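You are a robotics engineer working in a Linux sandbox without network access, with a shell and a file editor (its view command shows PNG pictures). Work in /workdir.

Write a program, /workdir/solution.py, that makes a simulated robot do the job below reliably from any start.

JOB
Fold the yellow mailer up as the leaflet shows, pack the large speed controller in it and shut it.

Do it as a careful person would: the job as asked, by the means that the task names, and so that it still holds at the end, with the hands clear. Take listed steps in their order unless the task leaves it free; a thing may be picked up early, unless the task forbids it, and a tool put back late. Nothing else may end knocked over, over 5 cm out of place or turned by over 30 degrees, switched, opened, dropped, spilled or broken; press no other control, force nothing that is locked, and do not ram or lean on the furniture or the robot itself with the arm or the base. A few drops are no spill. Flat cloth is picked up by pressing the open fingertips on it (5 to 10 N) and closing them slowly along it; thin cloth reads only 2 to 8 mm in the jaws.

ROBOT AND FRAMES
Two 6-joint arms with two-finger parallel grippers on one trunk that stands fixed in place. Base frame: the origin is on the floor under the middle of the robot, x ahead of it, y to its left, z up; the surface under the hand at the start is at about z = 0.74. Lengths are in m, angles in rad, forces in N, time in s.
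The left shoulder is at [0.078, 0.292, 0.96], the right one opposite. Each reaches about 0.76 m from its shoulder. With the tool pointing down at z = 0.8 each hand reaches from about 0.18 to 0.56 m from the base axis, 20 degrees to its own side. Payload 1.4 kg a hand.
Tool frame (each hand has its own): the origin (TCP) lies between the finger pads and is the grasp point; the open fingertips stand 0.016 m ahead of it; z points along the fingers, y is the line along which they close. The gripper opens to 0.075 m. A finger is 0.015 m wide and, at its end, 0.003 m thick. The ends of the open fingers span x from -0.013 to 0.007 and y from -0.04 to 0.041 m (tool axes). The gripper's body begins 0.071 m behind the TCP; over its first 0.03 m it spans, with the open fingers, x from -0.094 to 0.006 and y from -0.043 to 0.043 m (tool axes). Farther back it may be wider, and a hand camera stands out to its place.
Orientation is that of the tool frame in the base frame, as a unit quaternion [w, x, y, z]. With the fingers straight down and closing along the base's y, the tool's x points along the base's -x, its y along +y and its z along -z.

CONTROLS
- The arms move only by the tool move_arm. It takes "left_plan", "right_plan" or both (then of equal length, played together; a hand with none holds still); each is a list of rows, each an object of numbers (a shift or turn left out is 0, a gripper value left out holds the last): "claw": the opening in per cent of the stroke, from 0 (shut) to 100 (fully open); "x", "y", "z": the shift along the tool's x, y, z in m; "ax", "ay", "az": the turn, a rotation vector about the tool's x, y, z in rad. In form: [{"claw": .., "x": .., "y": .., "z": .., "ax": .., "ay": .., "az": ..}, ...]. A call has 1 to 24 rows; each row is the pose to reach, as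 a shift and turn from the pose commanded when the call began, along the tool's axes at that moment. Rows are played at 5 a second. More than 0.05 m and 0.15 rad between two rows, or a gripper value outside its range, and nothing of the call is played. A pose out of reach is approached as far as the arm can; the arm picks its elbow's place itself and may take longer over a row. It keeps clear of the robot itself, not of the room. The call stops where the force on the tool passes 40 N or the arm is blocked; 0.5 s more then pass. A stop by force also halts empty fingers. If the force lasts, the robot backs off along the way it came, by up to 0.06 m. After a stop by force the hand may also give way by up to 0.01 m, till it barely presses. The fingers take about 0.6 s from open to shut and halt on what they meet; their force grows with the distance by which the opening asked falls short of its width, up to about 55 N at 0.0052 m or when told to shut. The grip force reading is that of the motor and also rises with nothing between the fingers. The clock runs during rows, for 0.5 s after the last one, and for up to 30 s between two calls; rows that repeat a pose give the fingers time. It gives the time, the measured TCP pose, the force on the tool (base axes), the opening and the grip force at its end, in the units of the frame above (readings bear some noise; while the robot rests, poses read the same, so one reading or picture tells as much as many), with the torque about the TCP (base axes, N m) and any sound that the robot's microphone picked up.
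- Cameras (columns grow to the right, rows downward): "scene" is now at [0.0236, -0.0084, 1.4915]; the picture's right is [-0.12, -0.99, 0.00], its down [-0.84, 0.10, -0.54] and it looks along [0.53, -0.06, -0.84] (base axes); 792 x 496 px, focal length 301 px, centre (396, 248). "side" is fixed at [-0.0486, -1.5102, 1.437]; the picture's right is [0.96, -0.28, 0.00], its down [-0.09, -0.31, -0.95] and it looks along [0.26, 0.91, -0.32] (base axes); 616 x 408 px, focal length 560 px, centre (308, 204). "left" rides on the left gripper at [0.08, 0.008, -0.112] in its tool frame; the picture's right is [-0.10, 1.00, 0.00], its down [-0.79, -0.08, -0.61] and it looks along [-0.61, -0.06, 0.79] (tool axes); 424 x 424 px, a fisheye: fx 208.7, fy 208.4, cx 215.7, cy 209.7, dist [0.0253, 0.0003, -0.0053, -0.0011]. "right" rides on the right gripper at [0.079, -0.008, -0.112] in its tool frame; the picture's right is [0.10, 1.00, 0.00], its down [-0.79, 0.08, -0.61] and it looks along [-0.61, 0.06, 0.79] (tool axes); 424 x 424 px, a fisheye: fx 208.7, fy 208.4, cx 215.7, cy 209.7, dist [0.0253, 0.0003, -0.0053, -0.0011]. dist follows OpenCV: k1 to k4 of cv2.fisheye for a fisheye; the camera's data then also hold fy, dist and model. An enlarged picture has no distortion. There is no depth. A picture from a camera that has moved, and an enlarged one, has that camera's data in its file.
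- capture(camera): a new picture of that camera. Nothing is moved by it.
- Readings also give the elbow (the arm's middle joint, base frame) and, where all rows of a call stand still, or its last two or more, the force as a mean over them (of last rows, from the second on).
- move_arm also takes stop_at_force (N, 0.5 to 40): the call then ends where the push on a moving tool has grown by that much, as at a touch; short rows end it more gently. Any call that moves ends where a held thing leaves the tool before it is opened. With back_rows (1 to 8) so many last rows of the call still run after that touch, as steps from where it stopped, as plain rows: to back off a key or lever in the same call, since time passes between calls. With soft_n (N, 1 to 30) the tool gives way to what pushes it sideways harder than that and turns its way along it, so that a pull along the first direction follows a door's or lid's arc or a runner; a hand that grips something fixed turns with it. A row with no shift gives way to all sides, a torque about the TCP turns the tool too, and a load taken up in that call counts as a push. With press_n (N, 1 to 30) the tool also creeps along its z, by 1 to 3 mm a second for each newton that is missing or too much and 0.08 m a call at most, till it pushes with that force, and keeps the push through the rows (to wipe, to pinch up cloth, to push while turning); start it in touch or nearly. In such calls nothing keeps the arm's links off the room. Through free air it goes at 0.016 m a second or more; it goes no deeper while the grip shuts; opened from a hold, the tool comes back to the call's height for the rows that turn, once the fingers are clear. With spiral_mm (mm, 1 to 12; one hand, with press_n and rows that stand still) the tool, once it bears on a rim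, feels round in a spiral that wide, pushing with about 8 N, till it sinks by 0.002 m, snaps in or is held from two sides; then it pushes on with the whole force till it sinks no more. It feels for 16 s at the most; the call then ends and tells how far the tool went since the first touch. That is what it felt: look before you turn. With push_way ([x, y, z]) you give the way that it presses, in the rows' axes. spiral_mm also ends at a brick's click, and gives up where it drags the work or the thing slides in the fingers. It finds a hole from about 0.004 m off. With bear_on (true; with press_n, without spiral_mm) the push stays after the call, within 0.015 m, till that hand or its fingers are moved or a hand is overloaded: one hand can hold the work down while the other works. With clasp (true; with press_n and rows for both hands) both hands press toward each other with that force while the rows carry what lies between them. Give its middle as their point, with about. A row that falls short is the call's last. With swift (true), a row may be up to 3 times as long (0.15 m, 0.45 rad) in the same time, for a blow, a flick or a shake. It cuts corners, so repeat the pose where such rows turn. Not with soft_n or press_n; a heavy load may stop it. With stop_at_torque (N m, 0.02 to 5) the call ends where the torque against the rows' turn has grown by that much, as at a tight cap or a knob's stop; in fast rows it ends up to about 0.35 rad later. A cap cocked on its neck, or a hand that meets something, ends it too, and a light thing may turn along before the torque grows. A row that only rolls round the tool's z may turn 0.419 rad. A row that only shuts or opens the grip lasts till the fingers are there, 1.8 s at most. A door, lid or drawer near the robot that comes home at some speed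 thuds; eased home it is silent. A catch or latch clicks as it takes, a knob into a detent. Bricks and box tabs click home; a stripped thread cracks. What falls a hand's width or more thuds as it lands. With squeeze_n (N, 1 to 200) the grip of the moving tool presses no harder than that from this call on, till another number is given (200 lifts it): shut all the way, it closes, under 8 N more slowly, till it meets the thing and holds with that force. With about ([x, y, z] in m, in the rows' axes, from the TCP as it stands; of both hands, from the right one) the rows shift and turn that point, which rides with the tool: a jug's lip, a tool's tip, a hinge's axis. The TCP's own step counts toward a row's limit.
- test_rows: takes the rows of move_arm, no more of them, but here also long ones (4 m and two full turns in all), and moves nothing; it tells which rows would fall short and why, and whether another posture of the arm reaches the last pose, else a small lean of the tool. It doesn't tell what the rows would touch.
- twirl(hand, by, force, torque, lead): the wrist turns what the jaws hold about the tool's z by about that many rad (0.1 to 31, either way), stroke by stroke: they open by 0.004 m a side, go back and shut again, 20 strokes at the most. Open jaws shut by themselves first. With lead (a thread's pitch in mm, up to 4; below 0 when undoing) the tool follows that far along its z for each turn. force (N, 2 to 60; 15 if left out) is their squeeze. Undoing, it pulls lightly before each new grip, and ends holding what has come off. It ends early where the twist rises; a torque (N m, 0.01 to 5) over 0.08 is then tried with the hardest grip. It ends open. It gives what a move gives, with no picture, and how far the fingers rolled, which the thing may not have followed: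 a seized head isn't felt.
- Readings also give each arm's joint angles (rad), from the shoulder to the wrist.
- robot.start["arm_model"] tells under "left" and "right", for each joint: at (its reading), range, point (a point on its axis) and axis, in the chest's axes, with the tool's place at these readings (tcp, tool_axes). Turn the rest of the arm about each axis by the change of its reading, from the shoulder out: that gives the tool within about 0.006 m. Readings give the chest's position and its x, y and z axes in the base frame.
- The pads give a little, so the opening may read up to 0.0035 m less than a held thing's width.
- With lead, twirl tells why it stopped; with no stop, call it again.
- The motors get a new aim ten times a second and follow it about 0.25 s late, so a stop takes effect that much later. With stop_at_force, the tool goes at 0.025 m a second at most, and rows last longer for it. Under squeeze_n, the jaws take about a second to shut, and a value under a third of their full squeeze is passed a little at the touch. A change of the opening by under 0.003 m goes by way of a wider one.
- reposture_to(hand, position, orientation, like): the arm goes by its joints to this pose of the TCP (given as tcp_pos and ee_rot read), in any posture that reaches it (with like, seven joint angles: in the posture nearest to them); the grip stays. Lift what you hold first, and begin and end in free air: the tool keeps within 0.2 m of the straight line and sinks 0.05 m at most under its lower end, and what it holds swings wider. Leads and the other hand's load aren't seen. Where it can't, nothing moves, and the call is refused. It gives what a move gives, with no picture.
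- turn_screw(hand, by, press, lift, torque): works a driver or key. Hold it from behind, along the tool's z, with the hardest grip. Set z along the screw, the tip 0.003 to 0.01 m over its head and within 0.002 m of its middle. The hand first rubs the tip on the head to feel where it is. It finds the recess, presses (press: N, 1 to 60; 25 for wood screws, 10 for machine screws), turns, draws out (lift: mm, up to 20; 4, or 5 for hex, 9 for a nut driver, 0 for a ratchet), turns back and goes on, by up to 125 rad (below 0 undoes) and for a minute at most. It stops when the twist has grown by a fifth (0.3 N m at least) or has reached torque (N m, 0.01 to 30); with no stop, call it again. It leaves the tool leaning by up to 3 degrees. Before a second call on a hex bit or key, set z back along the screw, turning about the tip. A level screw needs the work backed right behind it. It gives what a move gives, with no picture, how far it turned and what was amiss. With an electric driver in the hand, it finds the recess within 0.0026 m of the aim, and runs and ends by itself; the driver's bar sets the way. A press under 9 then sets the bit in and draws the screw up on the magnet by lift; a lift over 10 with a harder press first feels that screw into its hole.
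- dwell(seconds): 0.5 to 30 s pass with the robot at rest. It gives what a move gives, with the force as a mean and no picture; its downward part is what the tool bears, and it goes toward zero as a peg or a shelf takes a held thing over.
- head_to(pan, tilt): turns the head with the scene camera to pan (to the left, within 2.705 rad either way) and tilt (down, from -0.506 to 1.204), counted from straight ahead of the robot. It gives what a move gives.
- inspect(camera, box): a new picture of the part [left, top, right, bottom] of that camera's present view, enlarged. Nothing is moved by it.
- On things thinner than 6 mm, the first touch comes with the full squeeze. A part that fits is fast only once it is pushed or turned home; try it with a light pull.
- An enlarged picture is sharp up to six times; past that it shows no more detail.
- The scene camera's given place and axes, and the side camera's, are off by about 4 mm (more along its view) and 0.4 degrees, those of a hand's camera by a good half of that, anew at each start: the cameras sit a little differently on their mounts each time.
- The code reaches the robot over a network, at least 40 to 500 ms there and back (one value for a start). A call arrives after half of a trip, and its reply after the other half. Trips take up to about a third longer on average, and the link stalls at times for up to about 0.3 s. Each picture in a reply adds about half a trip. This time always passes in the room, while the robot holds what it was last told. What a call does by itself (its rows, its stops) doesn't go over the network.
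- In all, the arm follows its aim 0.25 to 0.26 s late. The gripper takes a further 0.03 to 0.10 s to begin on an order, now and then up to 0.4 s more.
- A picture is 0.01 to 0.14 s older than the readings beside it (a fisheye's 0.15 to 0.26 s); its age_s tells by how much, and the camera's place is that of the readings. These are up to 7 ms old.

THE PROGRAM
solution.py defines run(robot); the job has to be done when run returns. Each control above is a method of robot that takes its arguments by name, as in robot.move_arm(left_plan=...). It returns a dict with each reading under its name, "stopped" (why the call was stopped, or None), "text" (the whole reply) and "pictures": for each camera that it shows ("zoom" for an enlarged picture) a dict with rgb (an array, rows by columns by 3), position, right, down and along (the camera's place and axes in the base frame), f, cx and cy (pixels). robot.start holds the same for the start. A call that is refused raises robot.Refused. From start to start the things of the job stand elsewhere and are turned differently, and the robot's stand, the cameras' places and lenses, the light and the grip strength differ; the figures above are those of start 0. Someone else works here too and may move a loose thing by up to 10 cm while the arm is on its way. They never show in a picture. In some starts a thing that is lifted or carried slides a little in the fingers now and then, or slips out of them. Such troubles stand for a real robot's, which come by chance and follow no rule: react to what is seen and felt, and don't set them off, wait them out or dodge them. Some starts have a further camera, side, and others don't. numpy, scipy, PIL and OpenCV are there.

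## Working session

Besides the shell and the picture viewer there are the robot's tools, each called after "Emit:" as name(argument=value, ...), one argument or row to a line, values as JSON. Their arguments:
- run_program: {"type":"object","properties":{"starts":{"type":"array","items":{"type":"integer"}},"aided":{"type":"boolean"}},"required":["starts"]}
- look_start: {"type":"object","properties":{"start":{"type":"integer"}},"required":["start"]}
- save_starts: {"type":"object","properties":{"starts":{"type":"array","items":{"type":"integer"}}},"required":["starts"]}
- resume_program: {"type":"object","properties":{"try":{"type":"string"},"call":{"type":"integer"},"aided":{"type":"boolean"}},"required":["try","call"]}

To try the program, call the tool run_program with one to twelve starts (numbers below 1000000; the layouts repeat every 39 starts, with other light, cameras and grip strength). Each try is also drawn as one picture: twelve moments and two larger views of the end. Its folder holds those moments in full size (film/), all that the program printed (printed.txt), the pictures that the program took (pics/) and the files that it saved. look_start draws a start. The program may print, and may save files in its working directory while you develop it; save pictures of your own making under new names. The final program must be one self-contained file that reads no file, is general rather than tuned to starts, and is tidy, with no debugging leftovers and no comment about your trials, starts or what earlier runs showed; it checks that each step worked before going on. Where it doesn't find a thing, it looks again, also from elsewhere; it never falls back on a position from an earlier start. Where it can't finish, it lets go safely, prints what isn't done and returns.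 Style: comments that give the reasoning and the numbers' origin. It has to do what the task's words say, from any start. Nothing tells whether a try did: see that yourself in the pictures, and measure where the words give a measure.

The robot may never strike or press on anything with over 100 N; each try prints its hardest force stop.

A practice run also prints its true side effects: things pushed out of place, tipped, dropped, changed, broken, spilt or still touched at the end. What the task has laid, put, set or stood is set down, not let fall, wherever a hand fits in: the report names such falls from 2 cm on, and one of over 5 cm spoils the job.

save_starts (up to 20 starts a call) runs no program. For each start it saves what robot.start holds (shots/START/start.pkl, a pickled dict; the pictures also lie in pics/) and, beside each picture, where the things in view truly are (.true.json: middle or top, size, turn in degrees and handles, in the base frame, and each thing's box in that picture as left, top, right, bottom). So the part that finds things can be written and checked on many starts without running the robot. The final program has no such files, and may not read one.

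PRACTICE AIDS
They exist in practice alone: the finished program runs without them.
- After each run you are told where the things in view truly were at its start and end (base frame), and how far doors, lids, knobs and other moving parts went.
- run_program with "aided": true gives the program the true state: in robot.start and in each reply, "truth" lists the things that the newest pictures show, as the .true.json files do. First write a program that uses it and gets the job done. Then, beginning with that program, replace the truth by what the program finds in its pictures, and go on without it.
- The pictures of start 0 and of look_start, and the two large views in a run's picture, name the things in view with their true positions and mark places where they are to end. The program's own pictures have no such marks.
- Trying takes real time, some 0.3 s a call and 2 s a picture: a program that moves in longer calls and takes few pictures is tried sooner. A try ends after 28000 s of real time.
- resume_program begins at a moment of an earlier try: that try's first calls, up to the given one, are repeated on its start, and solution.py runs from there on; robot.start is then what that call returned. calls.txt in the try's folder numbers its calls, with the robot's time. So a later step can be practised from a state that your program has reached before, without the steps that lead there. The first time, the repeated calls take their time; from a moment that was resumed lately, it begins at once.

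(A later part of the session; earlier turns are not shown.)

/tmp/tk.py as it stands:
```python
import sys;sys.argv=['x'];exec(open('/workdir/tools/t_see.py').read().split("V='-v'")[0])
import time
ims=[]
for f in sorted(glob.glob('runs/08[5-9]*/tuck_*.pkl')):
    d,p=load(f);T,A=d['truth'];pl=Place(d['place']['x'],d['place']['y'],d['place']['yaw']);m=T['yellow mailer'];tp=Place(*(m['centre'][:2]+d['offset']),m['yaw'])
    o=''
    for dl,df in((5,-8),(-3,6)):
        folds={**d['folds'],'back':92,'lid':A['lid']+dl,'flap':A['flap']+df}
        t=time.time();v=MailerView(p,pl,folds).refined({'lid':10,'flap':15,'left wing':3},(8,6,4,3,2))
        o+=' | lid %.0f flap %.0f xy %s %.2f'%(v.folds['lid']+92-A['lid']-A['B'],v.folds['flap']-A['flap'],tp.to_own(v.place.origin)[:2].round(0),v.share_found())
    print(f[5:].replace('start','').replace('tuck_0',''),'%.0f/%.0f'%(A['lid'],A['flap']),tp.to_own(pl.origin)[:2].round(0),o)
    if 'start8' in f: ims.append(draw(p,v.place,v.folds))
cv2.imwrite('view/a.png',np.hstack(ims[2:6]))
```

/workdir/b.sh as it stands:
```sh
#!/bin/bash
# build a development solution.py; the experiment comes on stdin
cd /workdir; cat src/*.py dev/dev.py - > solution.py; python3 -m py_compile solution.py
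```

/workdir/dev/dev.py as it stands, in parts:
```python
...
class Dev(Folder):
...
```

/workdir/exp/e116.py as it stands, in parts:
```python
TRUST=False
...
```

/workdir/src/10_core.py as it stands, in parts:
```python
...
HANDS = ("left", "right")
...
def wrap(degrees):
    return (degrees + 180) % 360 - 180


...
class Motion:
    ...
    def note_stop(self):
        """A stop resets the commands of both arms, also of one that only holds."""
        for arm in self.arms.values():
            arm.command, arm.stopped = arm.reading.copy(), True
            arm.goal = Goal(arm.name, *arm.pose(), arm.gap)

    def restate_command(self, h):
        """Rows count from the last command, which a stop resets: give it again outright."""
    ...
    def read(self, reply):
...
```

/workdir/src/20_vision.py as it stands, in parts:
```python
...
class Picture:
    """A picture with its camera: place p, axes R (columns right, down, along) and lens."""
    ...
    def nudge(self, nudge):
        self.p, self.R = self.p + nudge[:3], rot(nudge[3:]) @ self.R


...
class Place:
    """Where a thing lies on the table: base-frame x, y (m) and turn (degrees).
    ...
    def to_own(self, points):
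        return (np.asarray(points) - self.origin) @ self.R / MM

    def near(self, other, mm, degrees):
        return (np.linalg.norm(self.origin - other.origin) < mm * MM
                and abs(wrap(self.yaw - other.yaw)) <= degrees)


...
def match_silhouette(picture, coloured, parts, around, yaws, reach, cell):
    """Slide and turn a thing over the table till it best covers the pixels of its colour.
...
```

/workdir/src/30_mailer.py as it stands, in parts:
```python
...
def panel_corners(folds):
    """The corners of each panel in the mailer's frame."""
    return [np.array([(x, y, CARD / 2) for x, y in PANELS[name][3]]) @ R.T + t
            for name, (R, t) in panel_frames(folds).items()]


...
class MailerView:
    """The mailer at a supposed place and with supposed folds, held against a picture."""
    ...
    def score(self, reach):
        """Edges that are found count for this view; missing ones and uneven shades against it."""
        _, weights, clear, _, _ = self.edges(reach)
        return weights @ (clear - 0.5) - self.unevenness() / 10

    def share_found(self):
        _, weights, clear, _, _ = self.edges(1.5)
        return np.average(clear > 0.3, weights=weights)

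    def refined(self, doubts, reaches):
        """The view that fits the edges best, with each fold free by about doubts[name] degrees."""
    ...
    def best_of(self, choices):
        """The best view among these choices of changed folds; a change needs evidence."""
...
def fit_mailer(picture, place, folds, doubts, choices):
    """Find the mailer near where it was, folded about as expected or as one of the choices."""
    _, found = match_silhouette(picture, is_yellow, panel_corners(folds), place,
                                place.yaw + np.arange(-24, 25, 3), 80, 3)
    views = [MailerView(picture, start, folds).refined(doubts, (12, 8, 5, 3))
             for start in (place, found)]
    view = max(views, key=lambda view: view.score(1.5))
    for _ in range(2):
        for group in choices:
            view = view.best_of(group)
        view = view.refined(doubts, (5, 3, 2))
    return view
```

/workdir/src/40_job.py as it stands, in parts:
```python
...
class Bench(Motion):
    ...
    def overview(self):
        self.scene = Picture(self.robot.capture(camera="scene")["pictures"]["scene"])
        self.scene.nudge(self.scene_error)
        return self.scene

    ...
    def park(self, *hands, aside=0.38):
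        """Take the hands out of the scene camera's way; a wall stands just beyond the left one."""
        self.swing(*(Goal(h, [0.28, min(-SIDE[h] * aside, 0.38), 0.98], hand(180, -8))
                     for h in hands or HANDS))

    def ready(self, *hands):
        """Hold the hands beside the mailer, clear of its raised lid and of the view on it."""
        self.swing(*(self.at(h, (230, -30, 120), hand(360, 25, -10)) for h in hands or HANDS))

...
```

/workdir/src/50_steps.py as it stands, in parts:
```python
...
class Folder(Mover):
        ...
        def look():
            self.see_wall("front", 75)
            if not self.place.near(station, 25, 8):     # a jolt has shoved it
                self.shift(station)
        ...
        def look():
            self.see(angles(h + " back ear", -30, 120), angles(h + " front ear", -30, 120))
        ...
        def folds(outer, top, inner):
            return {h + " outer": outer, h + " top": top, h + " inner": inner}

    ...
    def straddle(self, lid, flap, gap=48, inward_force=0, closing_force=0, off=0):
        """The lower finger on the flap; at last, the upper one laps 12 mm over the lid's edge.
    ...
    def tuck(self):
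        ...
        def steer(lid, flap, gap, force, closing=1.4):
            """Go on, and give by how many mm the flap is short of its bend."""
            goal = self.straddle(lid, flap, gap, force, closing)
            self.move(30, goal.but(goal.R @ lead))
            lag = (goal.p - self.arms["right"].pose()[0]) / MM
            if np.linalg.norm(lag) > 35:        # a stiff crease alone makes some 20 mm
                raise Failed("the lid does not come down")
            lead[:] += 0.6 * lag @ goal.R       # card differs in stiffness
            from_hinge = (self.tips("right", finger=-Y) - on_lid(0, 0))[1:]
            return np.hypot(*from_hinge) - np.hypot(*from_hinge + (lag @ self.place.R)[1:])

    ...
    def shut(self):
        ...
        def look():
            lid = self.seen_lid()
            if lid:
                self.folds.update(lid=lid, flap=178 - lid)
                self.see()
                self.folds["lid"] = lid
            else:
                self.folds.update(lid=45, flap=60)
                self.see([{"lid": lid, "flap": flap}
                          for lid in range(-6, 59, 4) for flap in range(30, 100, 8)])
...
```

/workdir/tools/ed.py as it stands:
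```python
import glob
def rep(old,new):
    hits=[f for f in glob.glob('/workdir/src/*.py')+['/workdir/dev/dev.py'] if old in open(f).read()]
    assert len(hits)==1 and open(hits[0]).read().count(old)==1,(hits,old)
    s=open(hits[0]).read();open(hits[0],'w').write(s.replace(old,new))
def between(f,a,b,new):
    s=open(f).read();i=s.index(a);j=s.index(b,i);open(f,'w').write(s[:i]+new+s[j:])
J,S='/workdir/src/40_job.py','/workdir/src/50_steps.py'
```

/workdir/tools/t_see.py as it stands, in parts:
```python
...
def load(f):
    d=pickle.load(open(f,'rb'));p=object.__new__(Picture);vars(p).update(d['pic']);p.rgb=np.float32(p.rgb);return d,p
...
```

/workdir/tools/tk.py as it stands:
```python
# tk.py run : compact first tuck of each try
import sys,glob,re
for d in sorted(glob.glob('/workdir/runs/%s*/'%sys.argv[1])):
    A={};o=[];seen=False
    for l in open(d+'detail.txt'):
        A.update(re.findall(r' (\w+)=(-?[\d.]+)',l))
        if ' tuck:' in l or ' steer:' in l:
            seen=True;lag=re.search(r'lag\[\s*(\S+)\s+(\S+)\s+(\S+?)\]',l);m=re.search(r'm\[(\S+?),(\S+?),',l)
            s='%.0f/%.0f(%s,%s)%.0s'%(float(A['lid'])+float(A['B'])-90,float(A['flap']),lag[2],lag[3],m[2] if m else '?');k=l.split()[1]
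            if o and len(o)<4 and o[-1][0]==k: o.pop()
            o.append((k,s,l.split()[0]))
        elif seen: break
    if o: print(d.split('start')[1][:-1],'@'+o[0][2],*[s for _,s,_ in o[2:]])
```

View /workdir/view/ends.png

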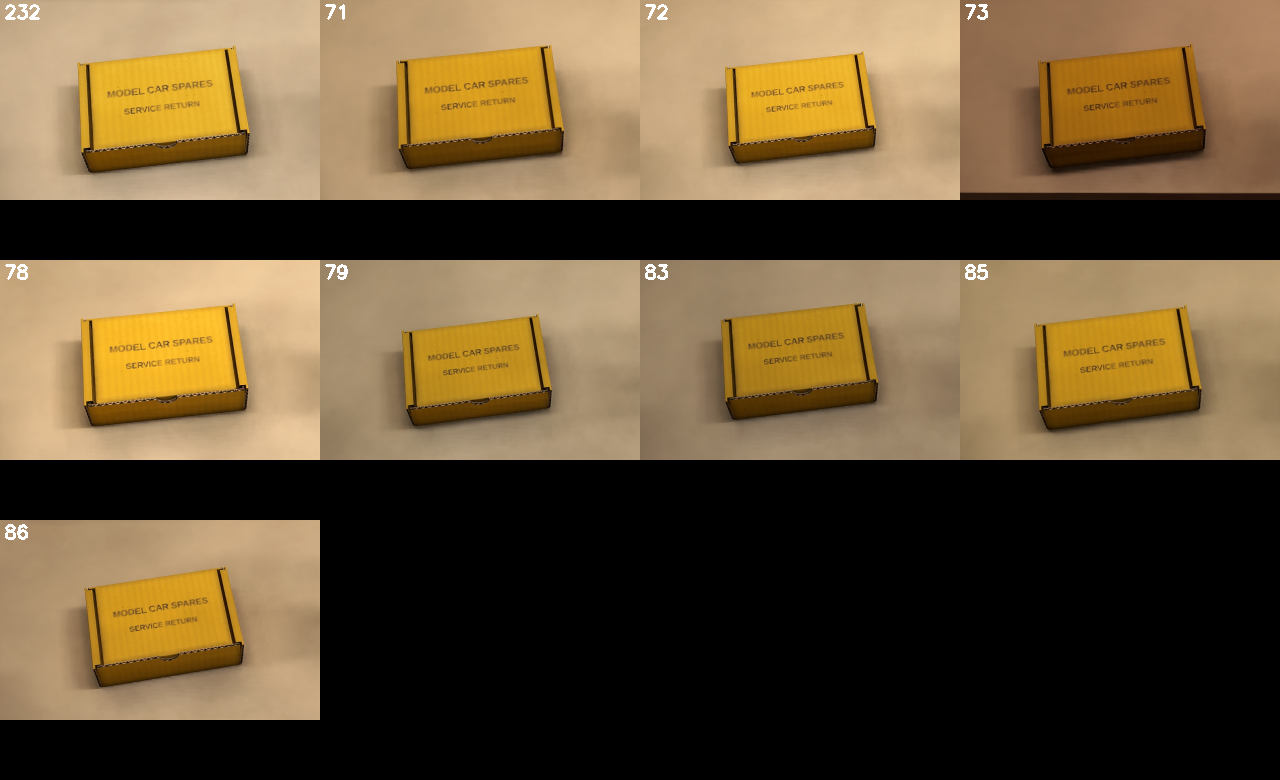

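```bash
cd /workdir && python3 - <<'E'
import sys;sys.path.insert(0,'tools')
from ed import *
rep('''            if np.linalg.norm(lag) > 35:        # a stiff crease alone makes some 20 mm
''','''            if np.linalg.norm(lag) > 35:        # 20 mm are made up once the upper finger draws
''')
rep('''            goal = self.straddle(lid, flap, gap, force, closing)
''','''            goal = self.straddle(lid, flap, gap, force, closing)
            self.folds.update(lid=0.6 * lid, flap=0.6 * flap)   # what stays if the tuck fails
''')
rep('''                self.folds.update(lid=45, flap=60)
''','''                self.folds.update(lid=min(self.folds["lid"], 45), flap=min(self.folds["flap"], 60))
''')
E
./b.sh <<'E'
RESUME=("116_start232",484);TRUST=False
def experiment(j):
    j.read(j.robot.dwell(seconds=.5));j.note_stop()
    for h in HANDS: j.arms[h].gap=0;j.restate_command(h)
    j.overview();j.place=Place(.392+j.offset[0],.048+j.offset[1],-81);j.folds.update(lid=21.6,flap=58.8)
    ens=Dev.ensure
    def first_look(s,what,done,step,look,*a): look();ens(s,what,done,step,look,*a)
    Dev.ensure=first_look
    j.ready();j.shut();j.park()
E
```

```text
(no output)
```

Emit:
resume_program(
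  try="114_start232",
  call=513,
  aided=true,
)

```text
start 232: the program ran to its end; ended at 1392 s after 56 calls; force stops 0; side effects: none; picture: runs/117_start232/film.png
truly, at the start (base frame, m): yellow mailer middle [0.369, 0.15, 0.741], turned 7.0 degrees; large speed controller middle [0.354, -0.073, 0.758], turned -14.0 degrees; yellow mailer inside top [0.368, 0.154, 0.743], turned 7.0 degrees; yellow mailer left front ear middle [0.277, 0.062, 0.741], turned to -0.0 degrees (shut 90.0, open 0.0); orange plug middle [0.267, -0.198, 0.746], turned 0.0 degrees; blue plug middle [0.322, -0.198, 0.746], turned 0.0 degrees; red plug middle [0.212, -0.201, 0.746], turned 0.0 degrees; yellow mailer front wall middle [0.378, 0.073, 0.741], turned to 0.0 degrees (shut 90.0, open 0.0); yellow mailer back wall middle [0.36, 0.228, 0.741], turned to -0.0 degrees (shut 90.0, open 0.0); yellow mailer left back ear middle [0.258, 0.214, 0.741], turned to 0.0 degrees (shut 90.0, open 0.0); yellow mailer lid middle [0.351, 0.304, 0.741], turned to -0.0 degrees (shut 90.0, open 0.0); yellow mailer left lid wing middle [0.26, 0.293, 0.741], turned to 0.0 degrees (shut 90.0, open 0.0); yellow mailer left outer wall middle [0.26, 0.137, 0.741], turned to -0.0 degrees (shut 90.0, open 0.0); yellow mailer left wall top middle [0.23, 0.134, 0.741], turned to -0.0 degrees (shut 90.0, open 0.0); yellow mailer left inner wall middle [0.201, 0.13, 0.741], turned to -0.0 degrees (shut 90.0, open 0.0); yellow mailer tuck flap middle [0.342, 0.376, 0.741], turned to -0.0 degrees (shut 90.0, open 0.0)
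truly, at the end (base frame, m): yellow mailer middle [0.334, -0.343, 0.764], turned 176.0 degrees; large speed controller middle [0.278, -0.355, 0.769], turned -94.0 degrees; yellow mailer inside top [0.333, -0.346, 0.765], turned 176.0 degrees; yellow mailer tuck flap middle [0.295, -0.32, 0.91], turned to -6.8 degrees (shut 90.0, open 0.0); yellow mailer lid middle [0.308, -0.363, 0.853], turned to 38.1 degrees (shut 90.0, open 0.0); yellow mailer left lid wing middle [0.379, -0.353, 0.861], turned to 94.4 degrees (shut 90.0, open 0.0); yellow mailer right lid wing middle [0.244, -0.343, 0.824], turned to 94.1 degrees (shut 90.0, open 0.0); yellow mailer left wall top middle [0.397, -0.347, 0.836], turned to 86.0 degrees (shut 90.0, open 0.0); yellow mailer right wall top middle [0.243, -0.336, 0.794], turned to 85.5 degrees (shut 90.0, open 0.0); yellow mailer back wall middle [0.323, -0.394, 0.789], turned to 89.0 degrees (shut 90.0, open 0.0); yellow mailer left inner wall middle [0.4, -0.347, 0.811], turned to 93.2 degrees (shut 90.0, open 0.0); yellow mailer left outer wall middle [0.407, -0.348, 0.812], turned to 89.4 degrees (shut 90.0, open 0.0); yellow mailer left front ear middle [0.406, -0.317, 0.81], turned to 89.4 degrees (shut 90.0, open 0.0); yellow mailer front wall middle [0.331, -0.289, 0.789], turned to 86.4 degrees (shut 90.0, open 0.0); yellow mailer right inner wall middle [0.253, -0.337, 0.77], turned to 94.0 degrees (shut 90.0, open 0.0); yellow mailer right outer wall middle [0.247, -0.336, 0.767], turned to 89.5 degrees (shut 90.0, open 0.0)
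truly, parts that move: yellow mailer left front ear turns from 90 (shut) to 0 (open) degrees: -0 at the start, -0 to 89.4 on the way, 89.4 at the end; yellow mailer front wall turns from 90 (shut) to 0 (open) degrees: 0 at the start, 0 to 86.7 on the way, 86.4 at the end; yellow mailer back wall turns from 90 (shut) to 0 (open) degrees: -0 at the start, -0 to 91.5 on the way, 89 at the end; yellow mailer left back ear turns from 90 (shut) to 0 (open) degrees: 0 at the start, 0 to 0 on the way, 0 at the end; yellow mailer lid turns from 90 (shut) to 0 (open) degrees: -0 at the start, -0 to 86.2 on the way, 38.1 at the end; yellow mailer left lid wing turns from 90 (shut) to 0 (open) degrees: 0 at the start, 0 to 94.8 on the way, 94.4 at the end; yellow mailer left outer wall turns from 90 (shut) to 0 (open) degrees: -0 at the start, -0 to 89.5 on the way, 89.4 at the end; yellow mailer left wall top turns from 90 (shut) to 0 (open) degrees: -0 at the start, -0 to 86.1 on the way, 86 at the end
```

```bash
cd /workdir && cut -c1-170 runs/117*/log.txt; python3 tools/tk.py 117
```

```text
492 seen_lid None {}
495 see t1256 0.411 0.054 -81.1 F=84 B=90 lid=20 flap=51 lO=87 lT=89 lI=94 lfe=85 lbe=86 lw=94 rO=86 rT=84 rI=96 rfe=86 rbe=88 rw=92 ERR[-0.9 24. ] -0.1 t0 lfe:85/89 rfe:
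495 >> shut the lid
  !! 511 ['stopped in row 4 (right hand): the held thing']
  !! 516 ['stopped in row 10 (right hand): the held thin']
533 seen_lid None {'lid': 31.7, 'flap': -8.1, 'B': 89.4, 'F': 86.5}
537 see t1380 0.362 -0.383 -2.4 B=95 lid=33 flap=30 lO=82 lfe=82 ERR[-27.1  36.2] 178.6 t7 flap:30/-14 lid:33/20 rfe:86/89 B:95/89 lO:82/89
537 >> shut the lid
  TROUBLE ['step', 'plant_backstop', 'swing'] Failed('the left hand cannot reach [0.187, -0.301, 0.805]')
EXC [('experiment', 2233), ('shut', 2023), ('first_look', 2231), ('ensure', 2181), ('ensure', 1162), ('back_off', 1150), ('ready', 1107), ('swing', 287), ('must_reach', 2
232 @501 6/81(1,5) 17/105(7,9) 8/66(8,0) 9/66(9,-2) 10/59(6,-8) 16/62(13,3) 19/71(23,23) 65/40(14,23) 21/46(30,13)
```

```bash
cd /workdir && python3 - <<'E'
import sys,glob,pickle,json
sys.argv=['x']
exec(open('/workdir/tools/t_see.py').read().split("V='-v'")[0])
def trace(p,P,F,choices,tp):
    F={**F,'floor':0};doubts={n:8 if abs(a)>2 else 1 for n,a in F.items()};doubts['floor']=.1
    _, found = match_silhouette(p, is_yellow, panel_corners(F), P, P.yaw + np.arange(-24, 25, 3), 80, 3)
    sh=lambda v:'%s y%.1f B%.0f %.0f/%.0f sc%.0f sh%.2f'%(tp.to_own(v.place.origin)[:2].round(1),v.place.yaw-tp.yaw,v.folds['back'],v.folds['lid'],v.folds['flap'],v.score(1.5),v.share_found())
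    for s in (P,found):
        v=MailerView(p,s,F);o=[sh(v)];v=v.refined(doubts,(12,8,5,3));o.append(sh(v))
        for _ in range(2):
            for g in choices: v=v.best_of(g)
            v=v.refined(doubts,(5,3,2))
        print('  ',' -> '.join(o+[sh(v)]))
for f in glob.glob('runs/117*/see_049*')+glob.glob('runs/116_start78/see_049*'):
    d,p=load(f);m=d['truth'][0]['yellow mailer'];tp=Place(*(m['centre'][:2]+d['offset']),m['yaw']);print(f)
    trace(p,Place(d['place']['x'],d['place']['y'],d['place']['yaw']),d['folds'],d['choices'],tp)
# the look before the failed tuck of the unaided try
f=[f for f in sorted(glob.glob('runs/116_start232/see_*')) if int(f[-8:-4])<=484][-1];d,_=load(f)
import lzma;C=pickle.loads(lzma.decompress(open('runs/116_start232/cks.pkl','rb').read()));err=pickle.loads(C[484])['scene_error']
def pic(n):
    k=json.load(open('runs/114_start232/pics/%d_zoom.json'%n));k['rgb']=cv2.imread('runs/114_start232/pics/%d_zoom.png'%n)[...,::-1];p=Picture(k);p.nudge(err);return p
tp=Place(.392+d['offset'][0],.048+d['offset'][1],-81);F={**d['folds'],'flap':0,'floor':0};doubts={n:8 if abs(a)>2 else 1 for n,a in F.items()};doubts['floor']=.1
v=fit_mailer(pic(528),tp,F,doubts,[]);print('before flap',tp.to_own(v.place.origin).round(1),v.place.yaw,v.share_found())
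trace(pic(547),v.place,{**v.folds,'flap':45},d['choices'],tp)
E
```

```text
runs/117_start232/see_0495.pkl
   [0. 0.] y0.0 B88 22/59 sc-1914 sh0.48 -> [-0.1  0.4] y-0.1 B90 23/59 sc-1767 sh0.62 -> [-0.5  0.4] y-0.1 B92 5/64 sc-1241 sh0.75
   [-1.7 27.6] y0.0 B88 22/59 sc-1421 sh0.32 -> [-0.7 23.9] y-0.1 B89 20/51 sc-1305 sh0.54 -> [-0.9 24. ] y-0.1 B90 20/51 sc-1307 sh0.54
runs/116_start78/see_0494.pkl
   [0.  4.1] y-0.9 B86 45/60 sc-1265 sh0.38 -> [0.4 0.1] y0.0 B82 42/59 sc-1465 sh0.53 -> [0.3 0.1] y0.0 B82 29/53 sc-864 sh0.77
   [ 0.4 31.3] y-0.9 B86 45/60 sc-1633 sh0.25 -> [ 0.3 23.7] y0.1 B83 42/59 sc-1453 sh0.39 -> [-0.  23.7] y0.1 B84 38/44 sc-945 sh0.56
before flap [-2.4 10.1  0. ] -85.82622182873268 0.7105549379397645
   [-2.4 10.1] y-4.8 B87 0/45 sc-1730 sh0.34 -> [-1.4  5.6] y-1.5 B84 0/45 sc-1473 sh0.70 -> [-1.5  5.6] y-1.5 B83 3/48 sc-1426 sh0.75
   [-2.4 10.1] y-1.8 B87 0/45 sc-1587 sh0.47 -> [-1.4  5.6] y-1.5 B84 0/43 sc-1502 sh0.83 -> [-1.4  5.6] y-1.5 B81 6/36 sc-1495 sh0.74
```

```bash
cd /workdir && cat > tools/t_pick.py <<'E'
import sys,glob,pickle
from multiprocessing import Pool
exec(open('/workdir/tools/t_see.py').read().split("def draw")[0])
def one(f):
    try:
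        d,p=load(f);m=d['truth'][0].get('yellow mailer')
        if not m or m['tilt']>4: return
        tp=Place(*(m['centre'][:2]+d['offset']),m['yaw']);P=Place(d['place']['x'],d['place']['y'],d['place']['yaw'])
        F={**d['folds'],'floor':0};doubts={n:8 if abs(a)>2 else 1 for n,a in F.items()};doubts['floor']=3 if 2<F['back']<70 else .1
        _, found = match_silhouette(p, is_yellow, panel_corners(F), P, P.yaw + np.arange(-24, 25, 3), 80, 3)
        vs=[MailerView(p,s,F).refined(doubts,(12,8,5,3)) for s in (P,found)]
        if vs[0].place.near(vs[1].place,3,2): return f,None
        o=[]
        for v in vs:
            s0=v.score(1.5)
            for _ in range(2):
                for g in d['choices']: v=v.best_of(g)
                v=v.refined(doubts,(5,3,2))
            o.append((np.linalg.norm(tp.to_own(v.place.origin)[:2])+1.5*abs(wrap(v.place.yaw-tp.yaw)),s0,v.score(1.5),v.share_found()))
        return f,o
    except Exception as e: return
if __name__=='__main__':
    cv2.setNumThreads(1)
    fs=[f for r in('097','098','100','101','106','116','117') for f in sorted(glob.glob('/workdir/runs/%s*/see_*.pkl'%r))];print(len(fs),flush=True)
    pickle.dump([r for r in Pool(2).map(one,fs,8) if r],open('/workdir/exp/pick.pkl','wb'))
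E
time OMP_NUM_THREADS=1 OPENBLAS_NUM_THREADS=1 python3 tools/t_pick.py
```

```text
1701
real	5m5.061s
user	9m25.250s
sys	0m2.255s
```

```bash
cd /workdir && python3 - <<'E'
import pickle
R=pickle.load(open('exp/pick.pkl','rb'));D=[(f,o) for f,o in R if o];print(len(R),len(D))
rules={'old':lambda v:v[1],'score':lambda v:v[2],'share':lambda v:v[3],'mix':lambda v:v[2]+1000*v[3],'mix3':lambda v:v[2]+3000*v[3]}
for k,r in rules.items():
    bad=[(f[14:-4],[[round(float(x),2 if i==3 else 0) for i,x in enumerate(v)] for v in o]) for f,o in D if max(o,key=r)[0]>min(v[0] for v in o)+4]
    print(k,len(bad))
    for b in bad[:6]: print('   ',b)
print('both wrong',[(f[14:-4],[round(v[0]) for v in o],[round(v[3],2) for v in o]) for f,o in D if min(v[0] for v in o)>9][:8])
E
```

```text
1697 26
old 9
    ('097_start70/see_0485', [[3.0, -290.0, -196.0, 0.65], [7.0, -253.0, -257.0, 0.71]])
    ('097_start8/see_0519', [[2.0, -1518.0, -844.0, 0.72], [49.0, -1472.0, -1220.0, 0.29]])
    ('100_start68/see_0532', [[1.0, -178.0, -207.0, 0.6], [6.0, -177.0, -200.0, 0.64]])
    ('101_start74/see_0501', [[7.0, -195.0, -134.0, 0.78], [3.0, -207.0, -158.0, 0.61]])
    ('106_start87/see_0501', [[3.0, -319.0, -192.0, 0.66], [7.0, -288.0, -270.0, 0.68]])
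    ('116_start73/see_0530', [[2.0, -226.0, -239.0, 0.59], [7.0, -226.0, -195.0, 0.66]])
score 5
    ('100_start68/see_0532', [[1.0, -178.0, -207.0, 0.6], [6.0, -177.0, -200.0, 0.64]])
    ('100_start99/see_0532', [[3.0, -202.0, -255.0, 0.61], [7.0, -225.0, -224.0, 0.69]])
    ('101_start74/see_0501', [[7.0, -195.0, -134.0, 0.78], [3.0, -207.0, -158.0, 0.61]])
    ('116_start73/see_0530', [[2.0, -226.0, -239.0, 0.59], [7.0, -226.0, -195.0, 0.66]])
    ('116_start79/see_0536', [[3.0, -209.0, -208.0, 0.6], [7.0, -186.0, -191.0, 0.68]])
share 7
    ('097_start70/see_0485', [[3.0, -290.0, -196.0, 0.65], [7.0, -253.0, -257.0, 0.71]])
    ('100_start68/see_0532', [[1.0, -178.0, -207.0, 0.6], [6.0, -177.0, -200.0, 0.64]])
    ('100_start99/see_0532', [[3.0, -202.0, -255.0, 0.61], [7.0, -225.0, -224.0, 0.69]])
    ('101_start74/see_0501', [[7.0, -195.0, -134.0, 0.78], [3.0, -207.0, -158.0, 0.61]])
    ('106_start87/see_0501', [[3.0, -319.0, -192.0, 0.66], [7.0, -288.0, -270.0, 0.68]])
    ('116_start73/see_0530', [[2.0, -226.0, -239.0, 0.59], [7.0, -226.0, -195.0, 0.66]])
mix 6
    ('097_start70/see_0485', [[3.0, -290.0, -196.0, 0.65], [7.0, -253.0, -257.0, 0.71]])
    ('100_start68/see_0532', [[1.0, -178.0, -207.0, 0.6], [6.0, -177.0, -200.0, 0.64]])
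    ('100_start99/see_0532', [[3.0, -202.0, -255.0, 0.61], [7.0, -225.0, -224.0, 0.69]])
    ('101_start74/see_0501', [[7.0, -195.0, -134.0, 0.78], [3.0, -207.0, -158.0, 0.61]])
    ('116_start73/see_0530', [[2.0, -226.0, -239.0, 0.59], [7.0, -226.0, -195.0, 0.66]])
    ('116_start79/see_0536', [[3.0, -209.0, -208.0, 0.6], [7.0, -186.0, -191.0, 0.68]])
mix3 6
    ('097_start70/see_0485', [[3.0, -290.0, -196.0, 0.65], [7.0, -253.0, -257.0, 0.71]])
    ('100_start68/see_0532', [[1.0, -178.0, -207.0, 0.6], [6.0, -177.0, -200.0, 0.64]])
    ('100_start99/see_0532', [[3.0, -202.0, -255.0, 0.61], [7.0, -225.0, -224.0, 0.69]])
    ('101_start74/see_0501', [[7.0, -195.0, -134.0, 0.78], [3.0, -207.0, -158.0, 0.61]])
    ('116_start73/see_0530', [[2.0, -226.0, -239.0, 0.59], [7.0, -226.0, -195.0, 0.66]])
    ('116_start79/see_0536', [[3.0, -209.0, -208.0, 0.6], [7.0, -186.0, -191.0, 0.68]])
both wrong []
```

```bash
cd /workdir && python3 - <<'E'
import pickle,sys
R=pickle.load(open('exp/pick.pkl','rb'))
for f,o in R:
    if o and abs(o[0][0]-o[1][0])>9:
        a,b=sorted(o);print(f[14:-4],'err %.0f/%.0f margins: old %.0f score %.0f share %.2f'%(a[0],b[0],a[1]-b[1],a[2]-b[2],a[3]-b[3]))
sys.path.insert(0,'tools')
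from ed import *
rep('''    _, found = match_silhouette(picture, is_yellow, panel_corners(folds), place,
                                place.yaw + np.arange(-24, 25, 3), 80, 3)
    views = [MailerView(picture, start, folds).refined(doubts, (12, 8, 5, 3))
             for start in (place, found)]
    view = max(views, key=lambda view: view.score(1.5))
    for _ in range(2):
        for group in choices:
            view = view.best_of(group)
        view = view.refined(doubts, (5, 3, 2))
    return view
''','''    def fit(start):
        view = MailerView(picture, start, folds).refined(doubts, (12, 8, 5, 3))
        for _ in range(2):
            for group in choices:
                view = view.best_of(group)
            view = view.refined(doubts, (5, 3, 2))
        return view
    _, found = match_silhouette(picture, is_yellow, panel_corners(folds), place,
                                place.yaw + np.arange(-24, 25, 3), 80, 3)
    # A fold that is not as expected looks like a shift, so the places are compared last.
    return max(fit(place), fit(found), key=MailerView.share_found)
''')
rep('''> 35:        # 20 mm are made up once the upper finger draws''','''> 28:        # 20 mm are made up once the upper finger draws''')
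E
cat > exp/e117.py <<'E'
RESUME=("116_start232",484);TRUST=False
def experiment(j):
    j.read(j.robot.dwell(seconds=.5));j.note_stop()
    for h in HANDS: j.arms[h].gap=0;j.restate_command(h)
    j.overview();j.place=Place(.392+j.offset[0],.048+j.offset[1],-81);j.folds.update(lid=21.6,flap=58.8)
    ens=Dev.ensure
    def first_look(s,what,done,step,look,*a): look();ens(s,what,done,step,look,*a)
    Dev.ensure=first_look
    j.ready();j.shut();j.park()
E
./b.sh < exp/e117.py
```

```text
097_start55/see_0411 err 2/15 margins: old 617 score 607 share 0.39
097_start8/see_0519 err 2/49 margins: old -46 score 376 share 0.43
100_start62/see_0144 err 2/17 margins: old 281 score 277 share 0.49
101_start76/see_0149 err 1/24 margins: old 434 score 448 share 0.52
106_start63/see_0192 err 1/59 margins: old 3881 score 4084 share 0.87
106_start63/see_0206 err 1/23 margins: old 2636 score 1469 share 0.73
116_start232/see_0270 err 1/22 margins: old 1279 score 1278 share 0.62
116_start78/see_0494 err 0/24 margins: old -12 score 81 share 0.21
116_start85/see_0569 err 1/65 margins: old 549 score 298 share 0.36
117_start232/see_0495 err 1/24 margins: old -462 score 66 share 0.20
```

Emit:
resume_program(
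  try="114_start232",
  call=513,
  aided=true,
)

```text
start 232: the program ran to its end; ended at 1371 s after 44 calls; force stops 0; side effects: none; picture: runs/118_start232/film.png
truly, at the start (base frame, m): yellow mailer middle [0.369, 0.15, 0.741], turned 7.0 degrees; large speed controller middle [0.354, -0.073, 0.758], turned -14.0 degrees; yellow mailer inside top [0.368, 0.154, 0.743], turned 7.0 degrees; yellow mailer left front ear middle [0.277, 0.062, 0.741], turned to -0.0 degrees (shut 90.0, open 0.0); orange plug middle [0.267, -0.198, 0.746], turned 0.0 degrees; blue plug middle [0.322, -0.198, 0.746], turned 0.0 degrees; red plug middle [0.212, -0.201, 0.746], turned 0.0 degrees; yellow mailer front wall middle [0.378, 0.073, 0.741], turned to 0.0 degrees (shut 90.0, open 0.0); yellow mailer back wall middle [0.36, 0.228, 0.741], turned to -0.0 degrees (shut 90.0, open 0.0); yellow mailer left back ear middle [0.258, 0.214, 0.741], turned to 0.0 degrees (shut 90.0, open 0.0); yellow mailer lid middle [0.351, 0.304, 0.741], turned to -0.0 degrees (shut 90.0, open 0.0); yellow mailer left lid wing middle [0.26, 0.293, 0.741], turned to 0.0 degrees (shut 90.0, open 0.0); yellow mailer left outer wall middle [0.26, 0.137, 0.741], turned to -0.0 degrees (shut 90.0, open 0.0); yellow mailer left wall top middle [0.23, 0.134, 0.741], turned to -0.0 degrees (shut 90.0, open 0.0); yellow mailer left inner wall middle [0.201, 0.13, 0.741], turned to -0.0 degrees (shut 90.0, open 0.0); yellow mailer tuck flap middle [0.342, 0.376, 0.741], turned to -0.0 degrees (shut 90.0, open 0.0)
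truly, at the end (base frame, m): yellow mailer middle [0.393, 0.049, 0.741], turned -82.0 degrees; large speed controller middle [0.405, 0.047, 0.761], turned 10.0 degrees; orange plug middle [0.267, -0.431, 0.746], turned -180.0 degrees; blue plug middle [0.322, -0.431, 0.746], turned -180.0 degrees; orange lead middle [0.27, -0.315, 0.743]; red plug middle [0.212, -0.429, 0.746], turned -180.0 degrees; blue lead middle [0.325, -0.315, 0.743]; red lead middle [0.215, -0.315, 0.743]; orange plug middle [0.267, -0.198, 0.746], turned 0.0 degrees; blue plug middle [0.322, -0.198, 0.746], turned 0.0 degrees; red plug middle [0.212, -0.201, 0.746], turned 0.0 degrees; yellow mailer left wall top middle [0.381, 0.128, 0.795], turned to 86.1 degrees (shut 90.0, open 0.0); yellow mailer left front ear middle [0.352, 0.124, 0.767], turned to 89.4 degrees (shut 90.0, open 0.0); yellow mailer left outer wall middle [0.381, 0.131, 0.768], turned to 89.5 degrees (shut 90.0, open 0.0); yellow mailer left inner wall middle [0.382, 0.124, 0.769], turned to 93.1 degrees (shut 90.0, open 0.0); yellow mailer left lid wing middle [0.383, 0.118, 0.773], turned to 94.8 degrees (shut 90.0, open 0.0)
truly, parts that move: yellow mailer left front ear turns from 90 (shut) to 0 (open) degrees: -0 at the start, -0 to 89.4 on the way, 89.4 at the end; yellow mailer front wall turns from 90 (shut) to 0 (open) degrees: 0 at the start, 0 to 89.1 on the way, 89.1 at the end; yellow mailer back wall turns from 90 (shut) to 0 (open) degrees: -0 at the start, -0 to 91.5 on the way, 91.4 at the end; yellow mailer left back ear turns from 90 (shut) to 0 (open) degrees: 0 at the start, 0 to 0 on the way, 0 at the end; yellow mailer lid turns from 90 (shut) to 0 (open) degrees: -0 at the start, -0 to 91.3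 on the way, 91 at the end; yellow mailer left lid wing turns from 90 (shut) to 0 (open) degrees: 0 at the start, 0 to 94.8 on the way, 94.8 at the end; yellow mailer left outer wall turns from 90 (shut) to 0 (open) degrees: -0 at the start, -0 to 89.5 on the way, 89.5 at the end; yellow mailer left wall top turns from 90 (shut) to 0 (open) degrees: -0 at the start, -0 to 86.1 on the way, 86.1 at the end
```

```bash
cd /workdir && cut -c1-190 runs/118*/log.txt; python3 tools/tk.py 118
```

```text
492 seen_lid None {}
495 see t1256 0.388 0.050 -81.1 F=86 B=91 lid=6 flap=63 lO=87 lT=88 lI=93 lfe=85 lbe=86 lw=95 rO=89 rT=84 rI=96 rfe=86 rbe=88 rw=95 ERR[-0.5  0.4] -0.1 t0 lfe:85/89 rfe:86/89
495 >> shut the lid
526 seen_lid 89 {}
527 see t1366 0.389 0.053 -81.5 lid=91 flap=89 rO=85 rbe=94 ERR[-2.1  0.6] 0.5 t0 lfe:85/89 rO:85/90 rfe:86/89
DONE
232 @501 5/65(0,-1) 7/78(0,0) 16/93(-1,-2) 18/103(4,1) 23/110(12,8) 41/116(10,10) 54/118(6,6) 73/118(5,11) 75/98(-1,-2)
```

```bash
cd /workdir && cat src/*.py > solution.py && rm -rf old/src_119 && cp -r src old/src_119 && python3 -m py_compile solution.py && awk 'length>100' solution.py | wc -l && (python3 -m pyflakes solution.py 2>&1 | head -3); diff <(cat old/src_114/*.py) solution.py | grep '^>' | cut -c1-104; python3 - <<'E'
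import glob,re
used={int(re.search(r'start(\d+)',d)[1]) for d in glob.glob('/workdir/runs/*')}
S=[1014+39*i+l for i,l in enumerate(range(1,38,3))][1:]
print(S,[s%39 for s in S],used&set(S))
E
```

```text
0
python3.13: No module named pyflakes
>     def fit(start):
>         view = MailerView(picture, start, folds).refined(doubts, (12, 8, 5, 3))
>         for _ in range(2):
>             for group in choices:
>                 view = view.best_of(group)
>             view = view.refined(doubts, (5, 3, 2))
>         return view
>     # A fold that is not as expected looks like a shift, so the places are compared last.
>     return max(fit(place), fit(found), key=MailerView.share_found)
>             self.folds.update(lid=0.6 * lid, flap=0.6 * flap)   # what stays if the tuck fails
>             if np.linalg.norm(lag) > 28:        # 20 mm are made up once the upper finger draws
>         def card_share(points):
>             pixels = picture.project(self.place.to_base(points))
>             return is_yellow(picture.sample(pixels[None])).mean()
> 
>         def far_edge(lid):
>             return [on_lid(lid, radius, 1.5) + 87 * X for radius in range(70, 96, 5)]
>         # The hand hides an open lid, but its near wing fills a quarter or more of this patch
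>         # between the fingers.  Else the lid's far edge is where the card ends.
>         if card_share(list(product([-70], range(-20, 36, 5), range(85, 101, 5)))) > 0.15:
>         return next((lid for lid in range(90, 60, -1) if card_share(far_edge(lid)) < 0.5), None)
>                 self.folds.update(lid=min(self.folds["lid"], 45), flap=min(self.folds["flap"], 60))
[1057, 1099, 1141, 1183, 1225, 1267, 1309, 1351, 1393, 1435, 1477, 1519] [4, 7, 10, 13, 16, 19, 22, 25, 28, 31, 34, 37] set()
```

Emit:
run_program(
  starts=[1057,1099,1141,1183,1225,1267,1309,1351,1393,1435,1477,1519],
)

```text
start 1057: the program ran to its end; ended at 1232 s after 482 calls; force stops 0; side effects: none; picture: runs/119_start1057/film.png
truly, at the start (base frame, m): yellow mailer middle [0.276, -0.072, 0.741], turned -86.0 degrees; large speed controller middle [0.52, -0.165, 0.758], turned 128.0 degrees; yellow mailer inside top [0.28, -0.071, 0.743], turned -86.0 degrees; yellow mailer left outer wall middle [0.268, 0.038, 0.741], turned to -0.0 degrees (shut 90.0, open 0.0); yellow mailer left wall top middle [0.266, 0.068, 0.741], turned to -0.0 degrees (shut 90.0, open 0.0); yellow mailer right inner wall middle [0.287, -0.24, 0.741], turned to 0.0 degrees (shut 90.0, open 0.0); yellow mailer left inner wall middle [0.264, 0.097, 0.741], turned to -0.0 degrees (shut 90.0, open 0.0); yellow mailer right wall top middle [0.285, -0.211, 0.741], turned to -0.0 degrees (shut 90.0, open 0.0); yellow mailer left back ear middle [0.345, 0.036, 0.741], turned to 0.0 degrees (shut 90.0, open 0.0); yellow mailer left front ear middle [0.192, 0.025, 0.741], turned to -0.0 degrees (shut 90.0, open 0.0); yellow mailer right outer wall middle [0.283, -0.181, 0.741], turned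 to -0.0 degrees (shut 90.0, open 0.0); yellow mailer right back ear middle [0.359, -0.168, 0.741], turned to 0.0 degrees (shut 90.0, open 0.0); yellow mailer right front ear middle [0.206, -0.179, 0.741], turned to -0.0 degrees (shut 90.0, open 0.0); yellow mailer front wall middle [0.198, -0.077, 0.741], turned to 0.0 degrees (shut 90.0, open 0.0); yellow mailer back wall middle [0.354, -0.066, 0.741], turned to -0.0 degrees (shut 90.0, open 0.0); orange plug middle [0.317, -0.399, 0.746], turned 0.0 degrees
truly, at the end (base frame, m): yellow mailer middle [0.415, 0.064, 0.741], turned -83.0 degrees; large speed controller middle [0.419, 0.064, 0.761], turned 96.0 degrees; yellow mailer inside top [0.419, 0.064, 0.743], turned -83.0 degrees; red plug middle [0.262, -0.401, 0.746], turned 0.0 degrees; orange plug middle [0.317, -0.399, 0.746], turned 0.0 degrees; blue plug middle [0.372, -0.399, 0.746], turned 0.0 degrees; red lead middle [0.265, -0.515, 0.743]; orange lead middle [0.32, -0.515, 0.743]; blue lead middle [0.375, -0.515, 0.743]; yellow mailer left wall top middle [0.405, 0.143, 0.795], turned to 85.4 degrees (shut 90.0, open 0.0); yellow mailer left front ear middle [0.376, 0.14, 0.767], turned to 89.4 degrees (shut 90.0, open 0.0); yellow mailer left outer wall middle [0.405, 0.147, 0.768], turned to 89.5 degrees (shut 90.0, open 0.0); red plug middle [0.262, -0.629, 0.746], turned 180.0 degrees; yellow mailer left inner wall middle [0.406, 0.14, 0.769], turned to 93.8 degrees (shut 90.0, open 0.0); yellow mailer left lid wing middle [0.406, 0.136, 0.773], turned to 88.8 degrees (shut 90.0, open 0.0); orange plug middle [0.317, -0.631, 0.746], turned 180.0 degrees
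truly, parts that move: yellow mailer left outer wall turns from 90 (shut) to 0 (open) degrees: -0 at the start, -1.4 to 90.5 on the way, 89.5 at the end; yellow mailer left wall top turns from 90 (shut) to 0 (open) degrees: -0 at the start, -3 to 99.1 on the way, 85.4 at the end; yellow mailer right inner wall turns from 90 (shut) to 0 (open) degrees: 0 at the start, 0 to 108.5 on the way, 94.2 at the end; yellow mailer left inner wall turns from 90 (shut) to 0 (open) degrees: -0 at the start, -0.1 to 107.7 on the way, 93.8 at the end; yellow mailer right wall top turns from 90 (shut) to 0 (open) degrees: -0 at the start, -3.7 to 98.7 on the way, 85 at the end; yellow mailer left back ear turns from 90 (shut) to 0 (open) degrees: 0 at the start, -42.9 to 155.1 on the way, 89.4 at the end; yellow mailer left front ear turns from 90 (shut) to 0 (open) degrees: -0 at the start, -26.6 to 153 on the way, 89.4 at the end; yellow mailer right outer wall turns from 90 (shut) to 0 (open) degrees: -0 at the start, -1.7 to 90.5 on the way, 89.5 at the end
The mailer is folded, the speed controller is in it and the lid is shut.

start 1099: the program ran to its end; ended at 1289 s after 473 calls; force stops 0; side effects: none; picture: runs/119_start1099/film.png
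truly, at the start (base frame, m): yellow mailer middle [0.386, 0.234, 0.741], turned 4.0 degrees; large speed controller middle [0.467, -0.082, 0.758], turned -104.0 degrees; yellow mailer inside top [0.385, 0.238, 0.743], turned 4.0 degrees; orange plug middle [0.317, -0.431, 0.746], turned -180.0 degrees; red plug middle [0.262, -0.429, 0.746], turned -180.0 degrees; orange lead middle [0.32, -0.315, 0.743]; red lead middle [0.265, -0.315, 0.743]; blue plug middle [0.372, -0.431, 0.746], turned -180.0 degrees; blue lead middle [0.375, -0.315, 0.743]; yellow mailer left back ear middle [0.279, 0.304, 0.741], turned to 0.0 degrees (shut 90.0, open 0.0); yellow mailer left outer wall middle [0.276, 0.227, 0.741], turned to -0.0 degrees (shut 90.0, open 0.0); yellow mailer left wall top middle [0.246, 0.225, 0.741], turned to -0.0 degrees (shut 90.0, open 0.0); yellow mailer left inner wall middle [0.217, 0.223, 0.741], turned to -0.0 degrees (shut 90.0, open 0.0); orange plug middle [0.317, -0.198, 0.746], turned 0.0 degrees; yellow mailer left lid wing middle [0.285, 0.383, 0.741], turned to 0.0 degrees (shut 90.0, open 0.0); red plug middle [0.262, -0.201, 0.746], turned 0.0 degrees
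truly, at the end (base frame, m): yellow mailer middle [0.384, 0.069, 0.741], turned -82.0 degrees; large speed controller middle [0.389, 0.068, 0.761], turned -173.0 degrees; yellow mailer inside top [0.388, 0.07, 0.743], turned -82.0 degrees; red plug middle [0.262, -0.429, 0.746], turned -180.0 degrees; red lead middle [0.265, -0.315, 0.743]; orange plug middle [0.317, -0.431, 0.746], turned -180.0 degrees; orange lead middle [0.32, -0.315, 0.743]; blue plug middle [0.372, -0.431, 0.746], turned -180.0 degrees; blue lead middle [0.375, -0.315, 0.743]; red plug middle [0.262, -0.201, 0.746], turned 0.0 degrees; orange plug middle [0.317, -0.198, 0.746], turned 0.0 degrees; blue plug middle [0.372, -0.198, 0.746], turned 0.0 degrees; yellow mailer left wall top middle [0.373, 0.149, 0.795], turned to 85.8 degrees (shut 90.0, open 0.0); yellow mailer left front ear middle [0.344, 0.145, 0.767], turned to 89.4 degrees (shut 90.0, open 0.0); yellow mailer left outer wall middle [0.373, 0.152, 0.768], turned to 89.5 degrees (shut 90.0, open 0.0); yellow mailer left inner wall middle [0.374, 0.145, 0.769], turned to 93.4 degrees (shut 90.0, open 0.0)
truly, parts that move: yellow mailer left back ear turns from 90 (shut) to 0 (open) degrees: 0 at the start, -30.6 to 150.2 on the way, 89.4 at the end; yellow mailer left outer wall turns from 90 (shut) to 0 (open) degrees: -0 at the start, -1.6 to 90.5 on the way, 89.5 at the end; yellow mailer left wall top turns from 90 (shut) to 0 (open) degrees: -0 at the start, -3.3 to 98.7 on the way, 85.8 at the end; yellow mailer left inner wall turns from 90 (shut) to 0 (open) degrees: -0 at the start, -0 to 108.5 on the way, 93.4 at the end; yellow mailer left lid wing turns from 90 (shut) to 0 (open) degrees: 0 at the start, 0 to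 165.7 on the way, 95 at the end; yellow mailer lid turns from 90 (shut) to 0 (open) degrees: -0 at the start, -3.9 to 91.4 on the way, 91.2 at the end; yellow mailer back wall turns from 90 (shut) to 0 (open) degrees: -0 at the start, -0 to 149 on the way, 91.3 at the end; yellow mailer tuck flap turns from 90 (shut) to 0 (open) degrees: -0 at the start, -4.5 to 116 on the way, 88.3 at the end
The mailer is folded, the speed controller is in it and the lid is shut.

start 1141: the program ran to its end; ended at 1302 s after 500 calls; force stops 0; side effects: none; picture: runs/119_start1141/film.png
truly, at the start (base frame, m): yellow mailer middle [0.319, 0.156, 0.741], turned -25.0 degrees; large speed controller middle [0.307, -0.169, 0.758], turned -153.0 degrees; yellow mailer inside top [0.32, 0.159, 0.743], turned -25.0 degrees; yellow mailer front wall middle [0.286, 0.085, 0.741], turned to 0.0 degrees (shut 90.0, open 0.0); yellow mailer right front ear middle [0.379, 0.043, 0.741], turned to -0.0 degrees (shut 90.0, open 0.0); yellow mailer back wall middle [0.352, 0.226, 0.741], turned to -0.0 degrees (shut 90.0, open 0.0); yellow mailer left back ear middle [0.259, 0.268, 0.741], turned to 0.0 degrees (shut 90.0, open 0.0); yellow mailer left front ear middle [0.193, 0.13, 0.741], turned to -0.0 degrees (shut 90.0, open 0.0); yellow mailer lid middle [0.384, 0.295, 0.741], turned to -0.0 degrees (shut 90.0, open 0.0); yellow mailer left lid wing middle [0.302, 0.335, 0.741], turned to 0.0 degrees (shut 90.0, open 0.0); yellow mailer left outer wall middle [0.219, 0.202, 0.741], turned to -0.0 degrees (shut 90.0, open 0.0); yellow mailer right outer wall middle [0.418, 0.109, 0.741], turned to -0.0 degrees (shut 90.0, open 0.0); yellow mailer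 left wall top middle [0.192, 0.215, 0.741], turned to -0.0 degrees (shut 90.0, open 0.0); yellow mailer right back ear middle [0.444, 0.181, 0.741], turned to 0.0 degrees (shut 90.0, open 0.0); yellow mailer right wall top middle [0.445, 0.096, 0.741], turned to -0.0 degrees (shut 90.0, open 0.0); yellow mailer right lid wing middle [0.467, 0.257, 0.741], turned to 0.0 degrees (shut 90.0, open 0.0)
truly, at the end (base frame, m): yellow mailer middle [0.397, 0.06, 0.741], turned -82.0 degrees; large speed controller middle [0.403, 0.059, 0.761], turned -171.0 degrees; yellow mailer inside top [0.401, 0.061, 0.743], turned -82.0 degrees; orange lead middle [0.27, -0.365, 0.743]; blue lead middle [0.325, -0.365, 0.743]; red lead middle [0.215, -0.365, 0.743]; orange plug middle [0.267, -0.481, 0.746], turned 180.0 degrees; blue plug middle [0.322, -0.481, 0.746], turned 180.0 degrees; red plug middle [0.212, -0.479, 0.746], turned 180.0 degrees; orange plug middle [0.267, -0.249, 0.746], turned 0.0 degrees; blue plug middle [0.322, -0.249, 0.746], turned 0.0 degrees; red plug middle [0.212, -0.251, 0.746], turned 0.0 degrees; yellow mailer left wall top middle [0.386, 0.14, 0.795], turned to 85.3 degrees (shut 90.0, open 0.0); yellow mailer left front ear middle [0.357, 0.136, 0.767], turned to 89.4 degrees (shut 90.0, open 0.0); yellow mailer left outer wall middle [0.386, 0.143, 0.768], turned to 89.5 degrees (shut 90.0, open 0.0); yellow mailer left inner wall middle [0.387, 0.136, 0.769], turned to 93.9 degrees (shut 90.0, open 0.0)
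truly, parts that move: yellow mailer front wall turns from 90 (shut) to 0 (open) degrees: 0 at the start, 0 to 146.7 on the way, 88.6 at the end; yellow mailer right front ear turns from 90 (shut) to 0 (open) degrees: -0 at the start, -27.9 to 153.6 on the way, 89.4 at the end; yellow mailer back wall turns from 90 (shut) to 0 (open) degrees: -0 at the start, -0 to 152.3 on the way, 91.4 at the end; yellow mailer left back ear turns from 90 (shut) to 0 (open) degrees: 0 at the start, -42.9 to 152.4 on the way, 89.4 at the end; yellow mailer left front ear turns from 90 (shut) to 0 (open) degrees: -0 at the start, -27.9 to 154 on the way, 89.4 at the end; yellow mailer lid turns from 90 (shut) to 0 (open) degrees: -0 at the start, -4.5 to 91.2 on the way, 91 at the end; yellow mailer left lid wing turns from 90 (shut) to 0 (open) degrees: 0 at the start, 0 to 164.7 on the way, 94.2 at the end; yellow mailer left outer wall turns from 90 (shut) to 0 (open) degrees: -0 at the start, -1.7 to 90.5 on the way, 89.5 at the end
The mailer is folded, the speed controller is in it and the lid is shut.

start 1183: the program ran to its end; ended at 1248 s after 543 calls; force stops 0; side effects: none; picture: runs/119_start1183/film.png
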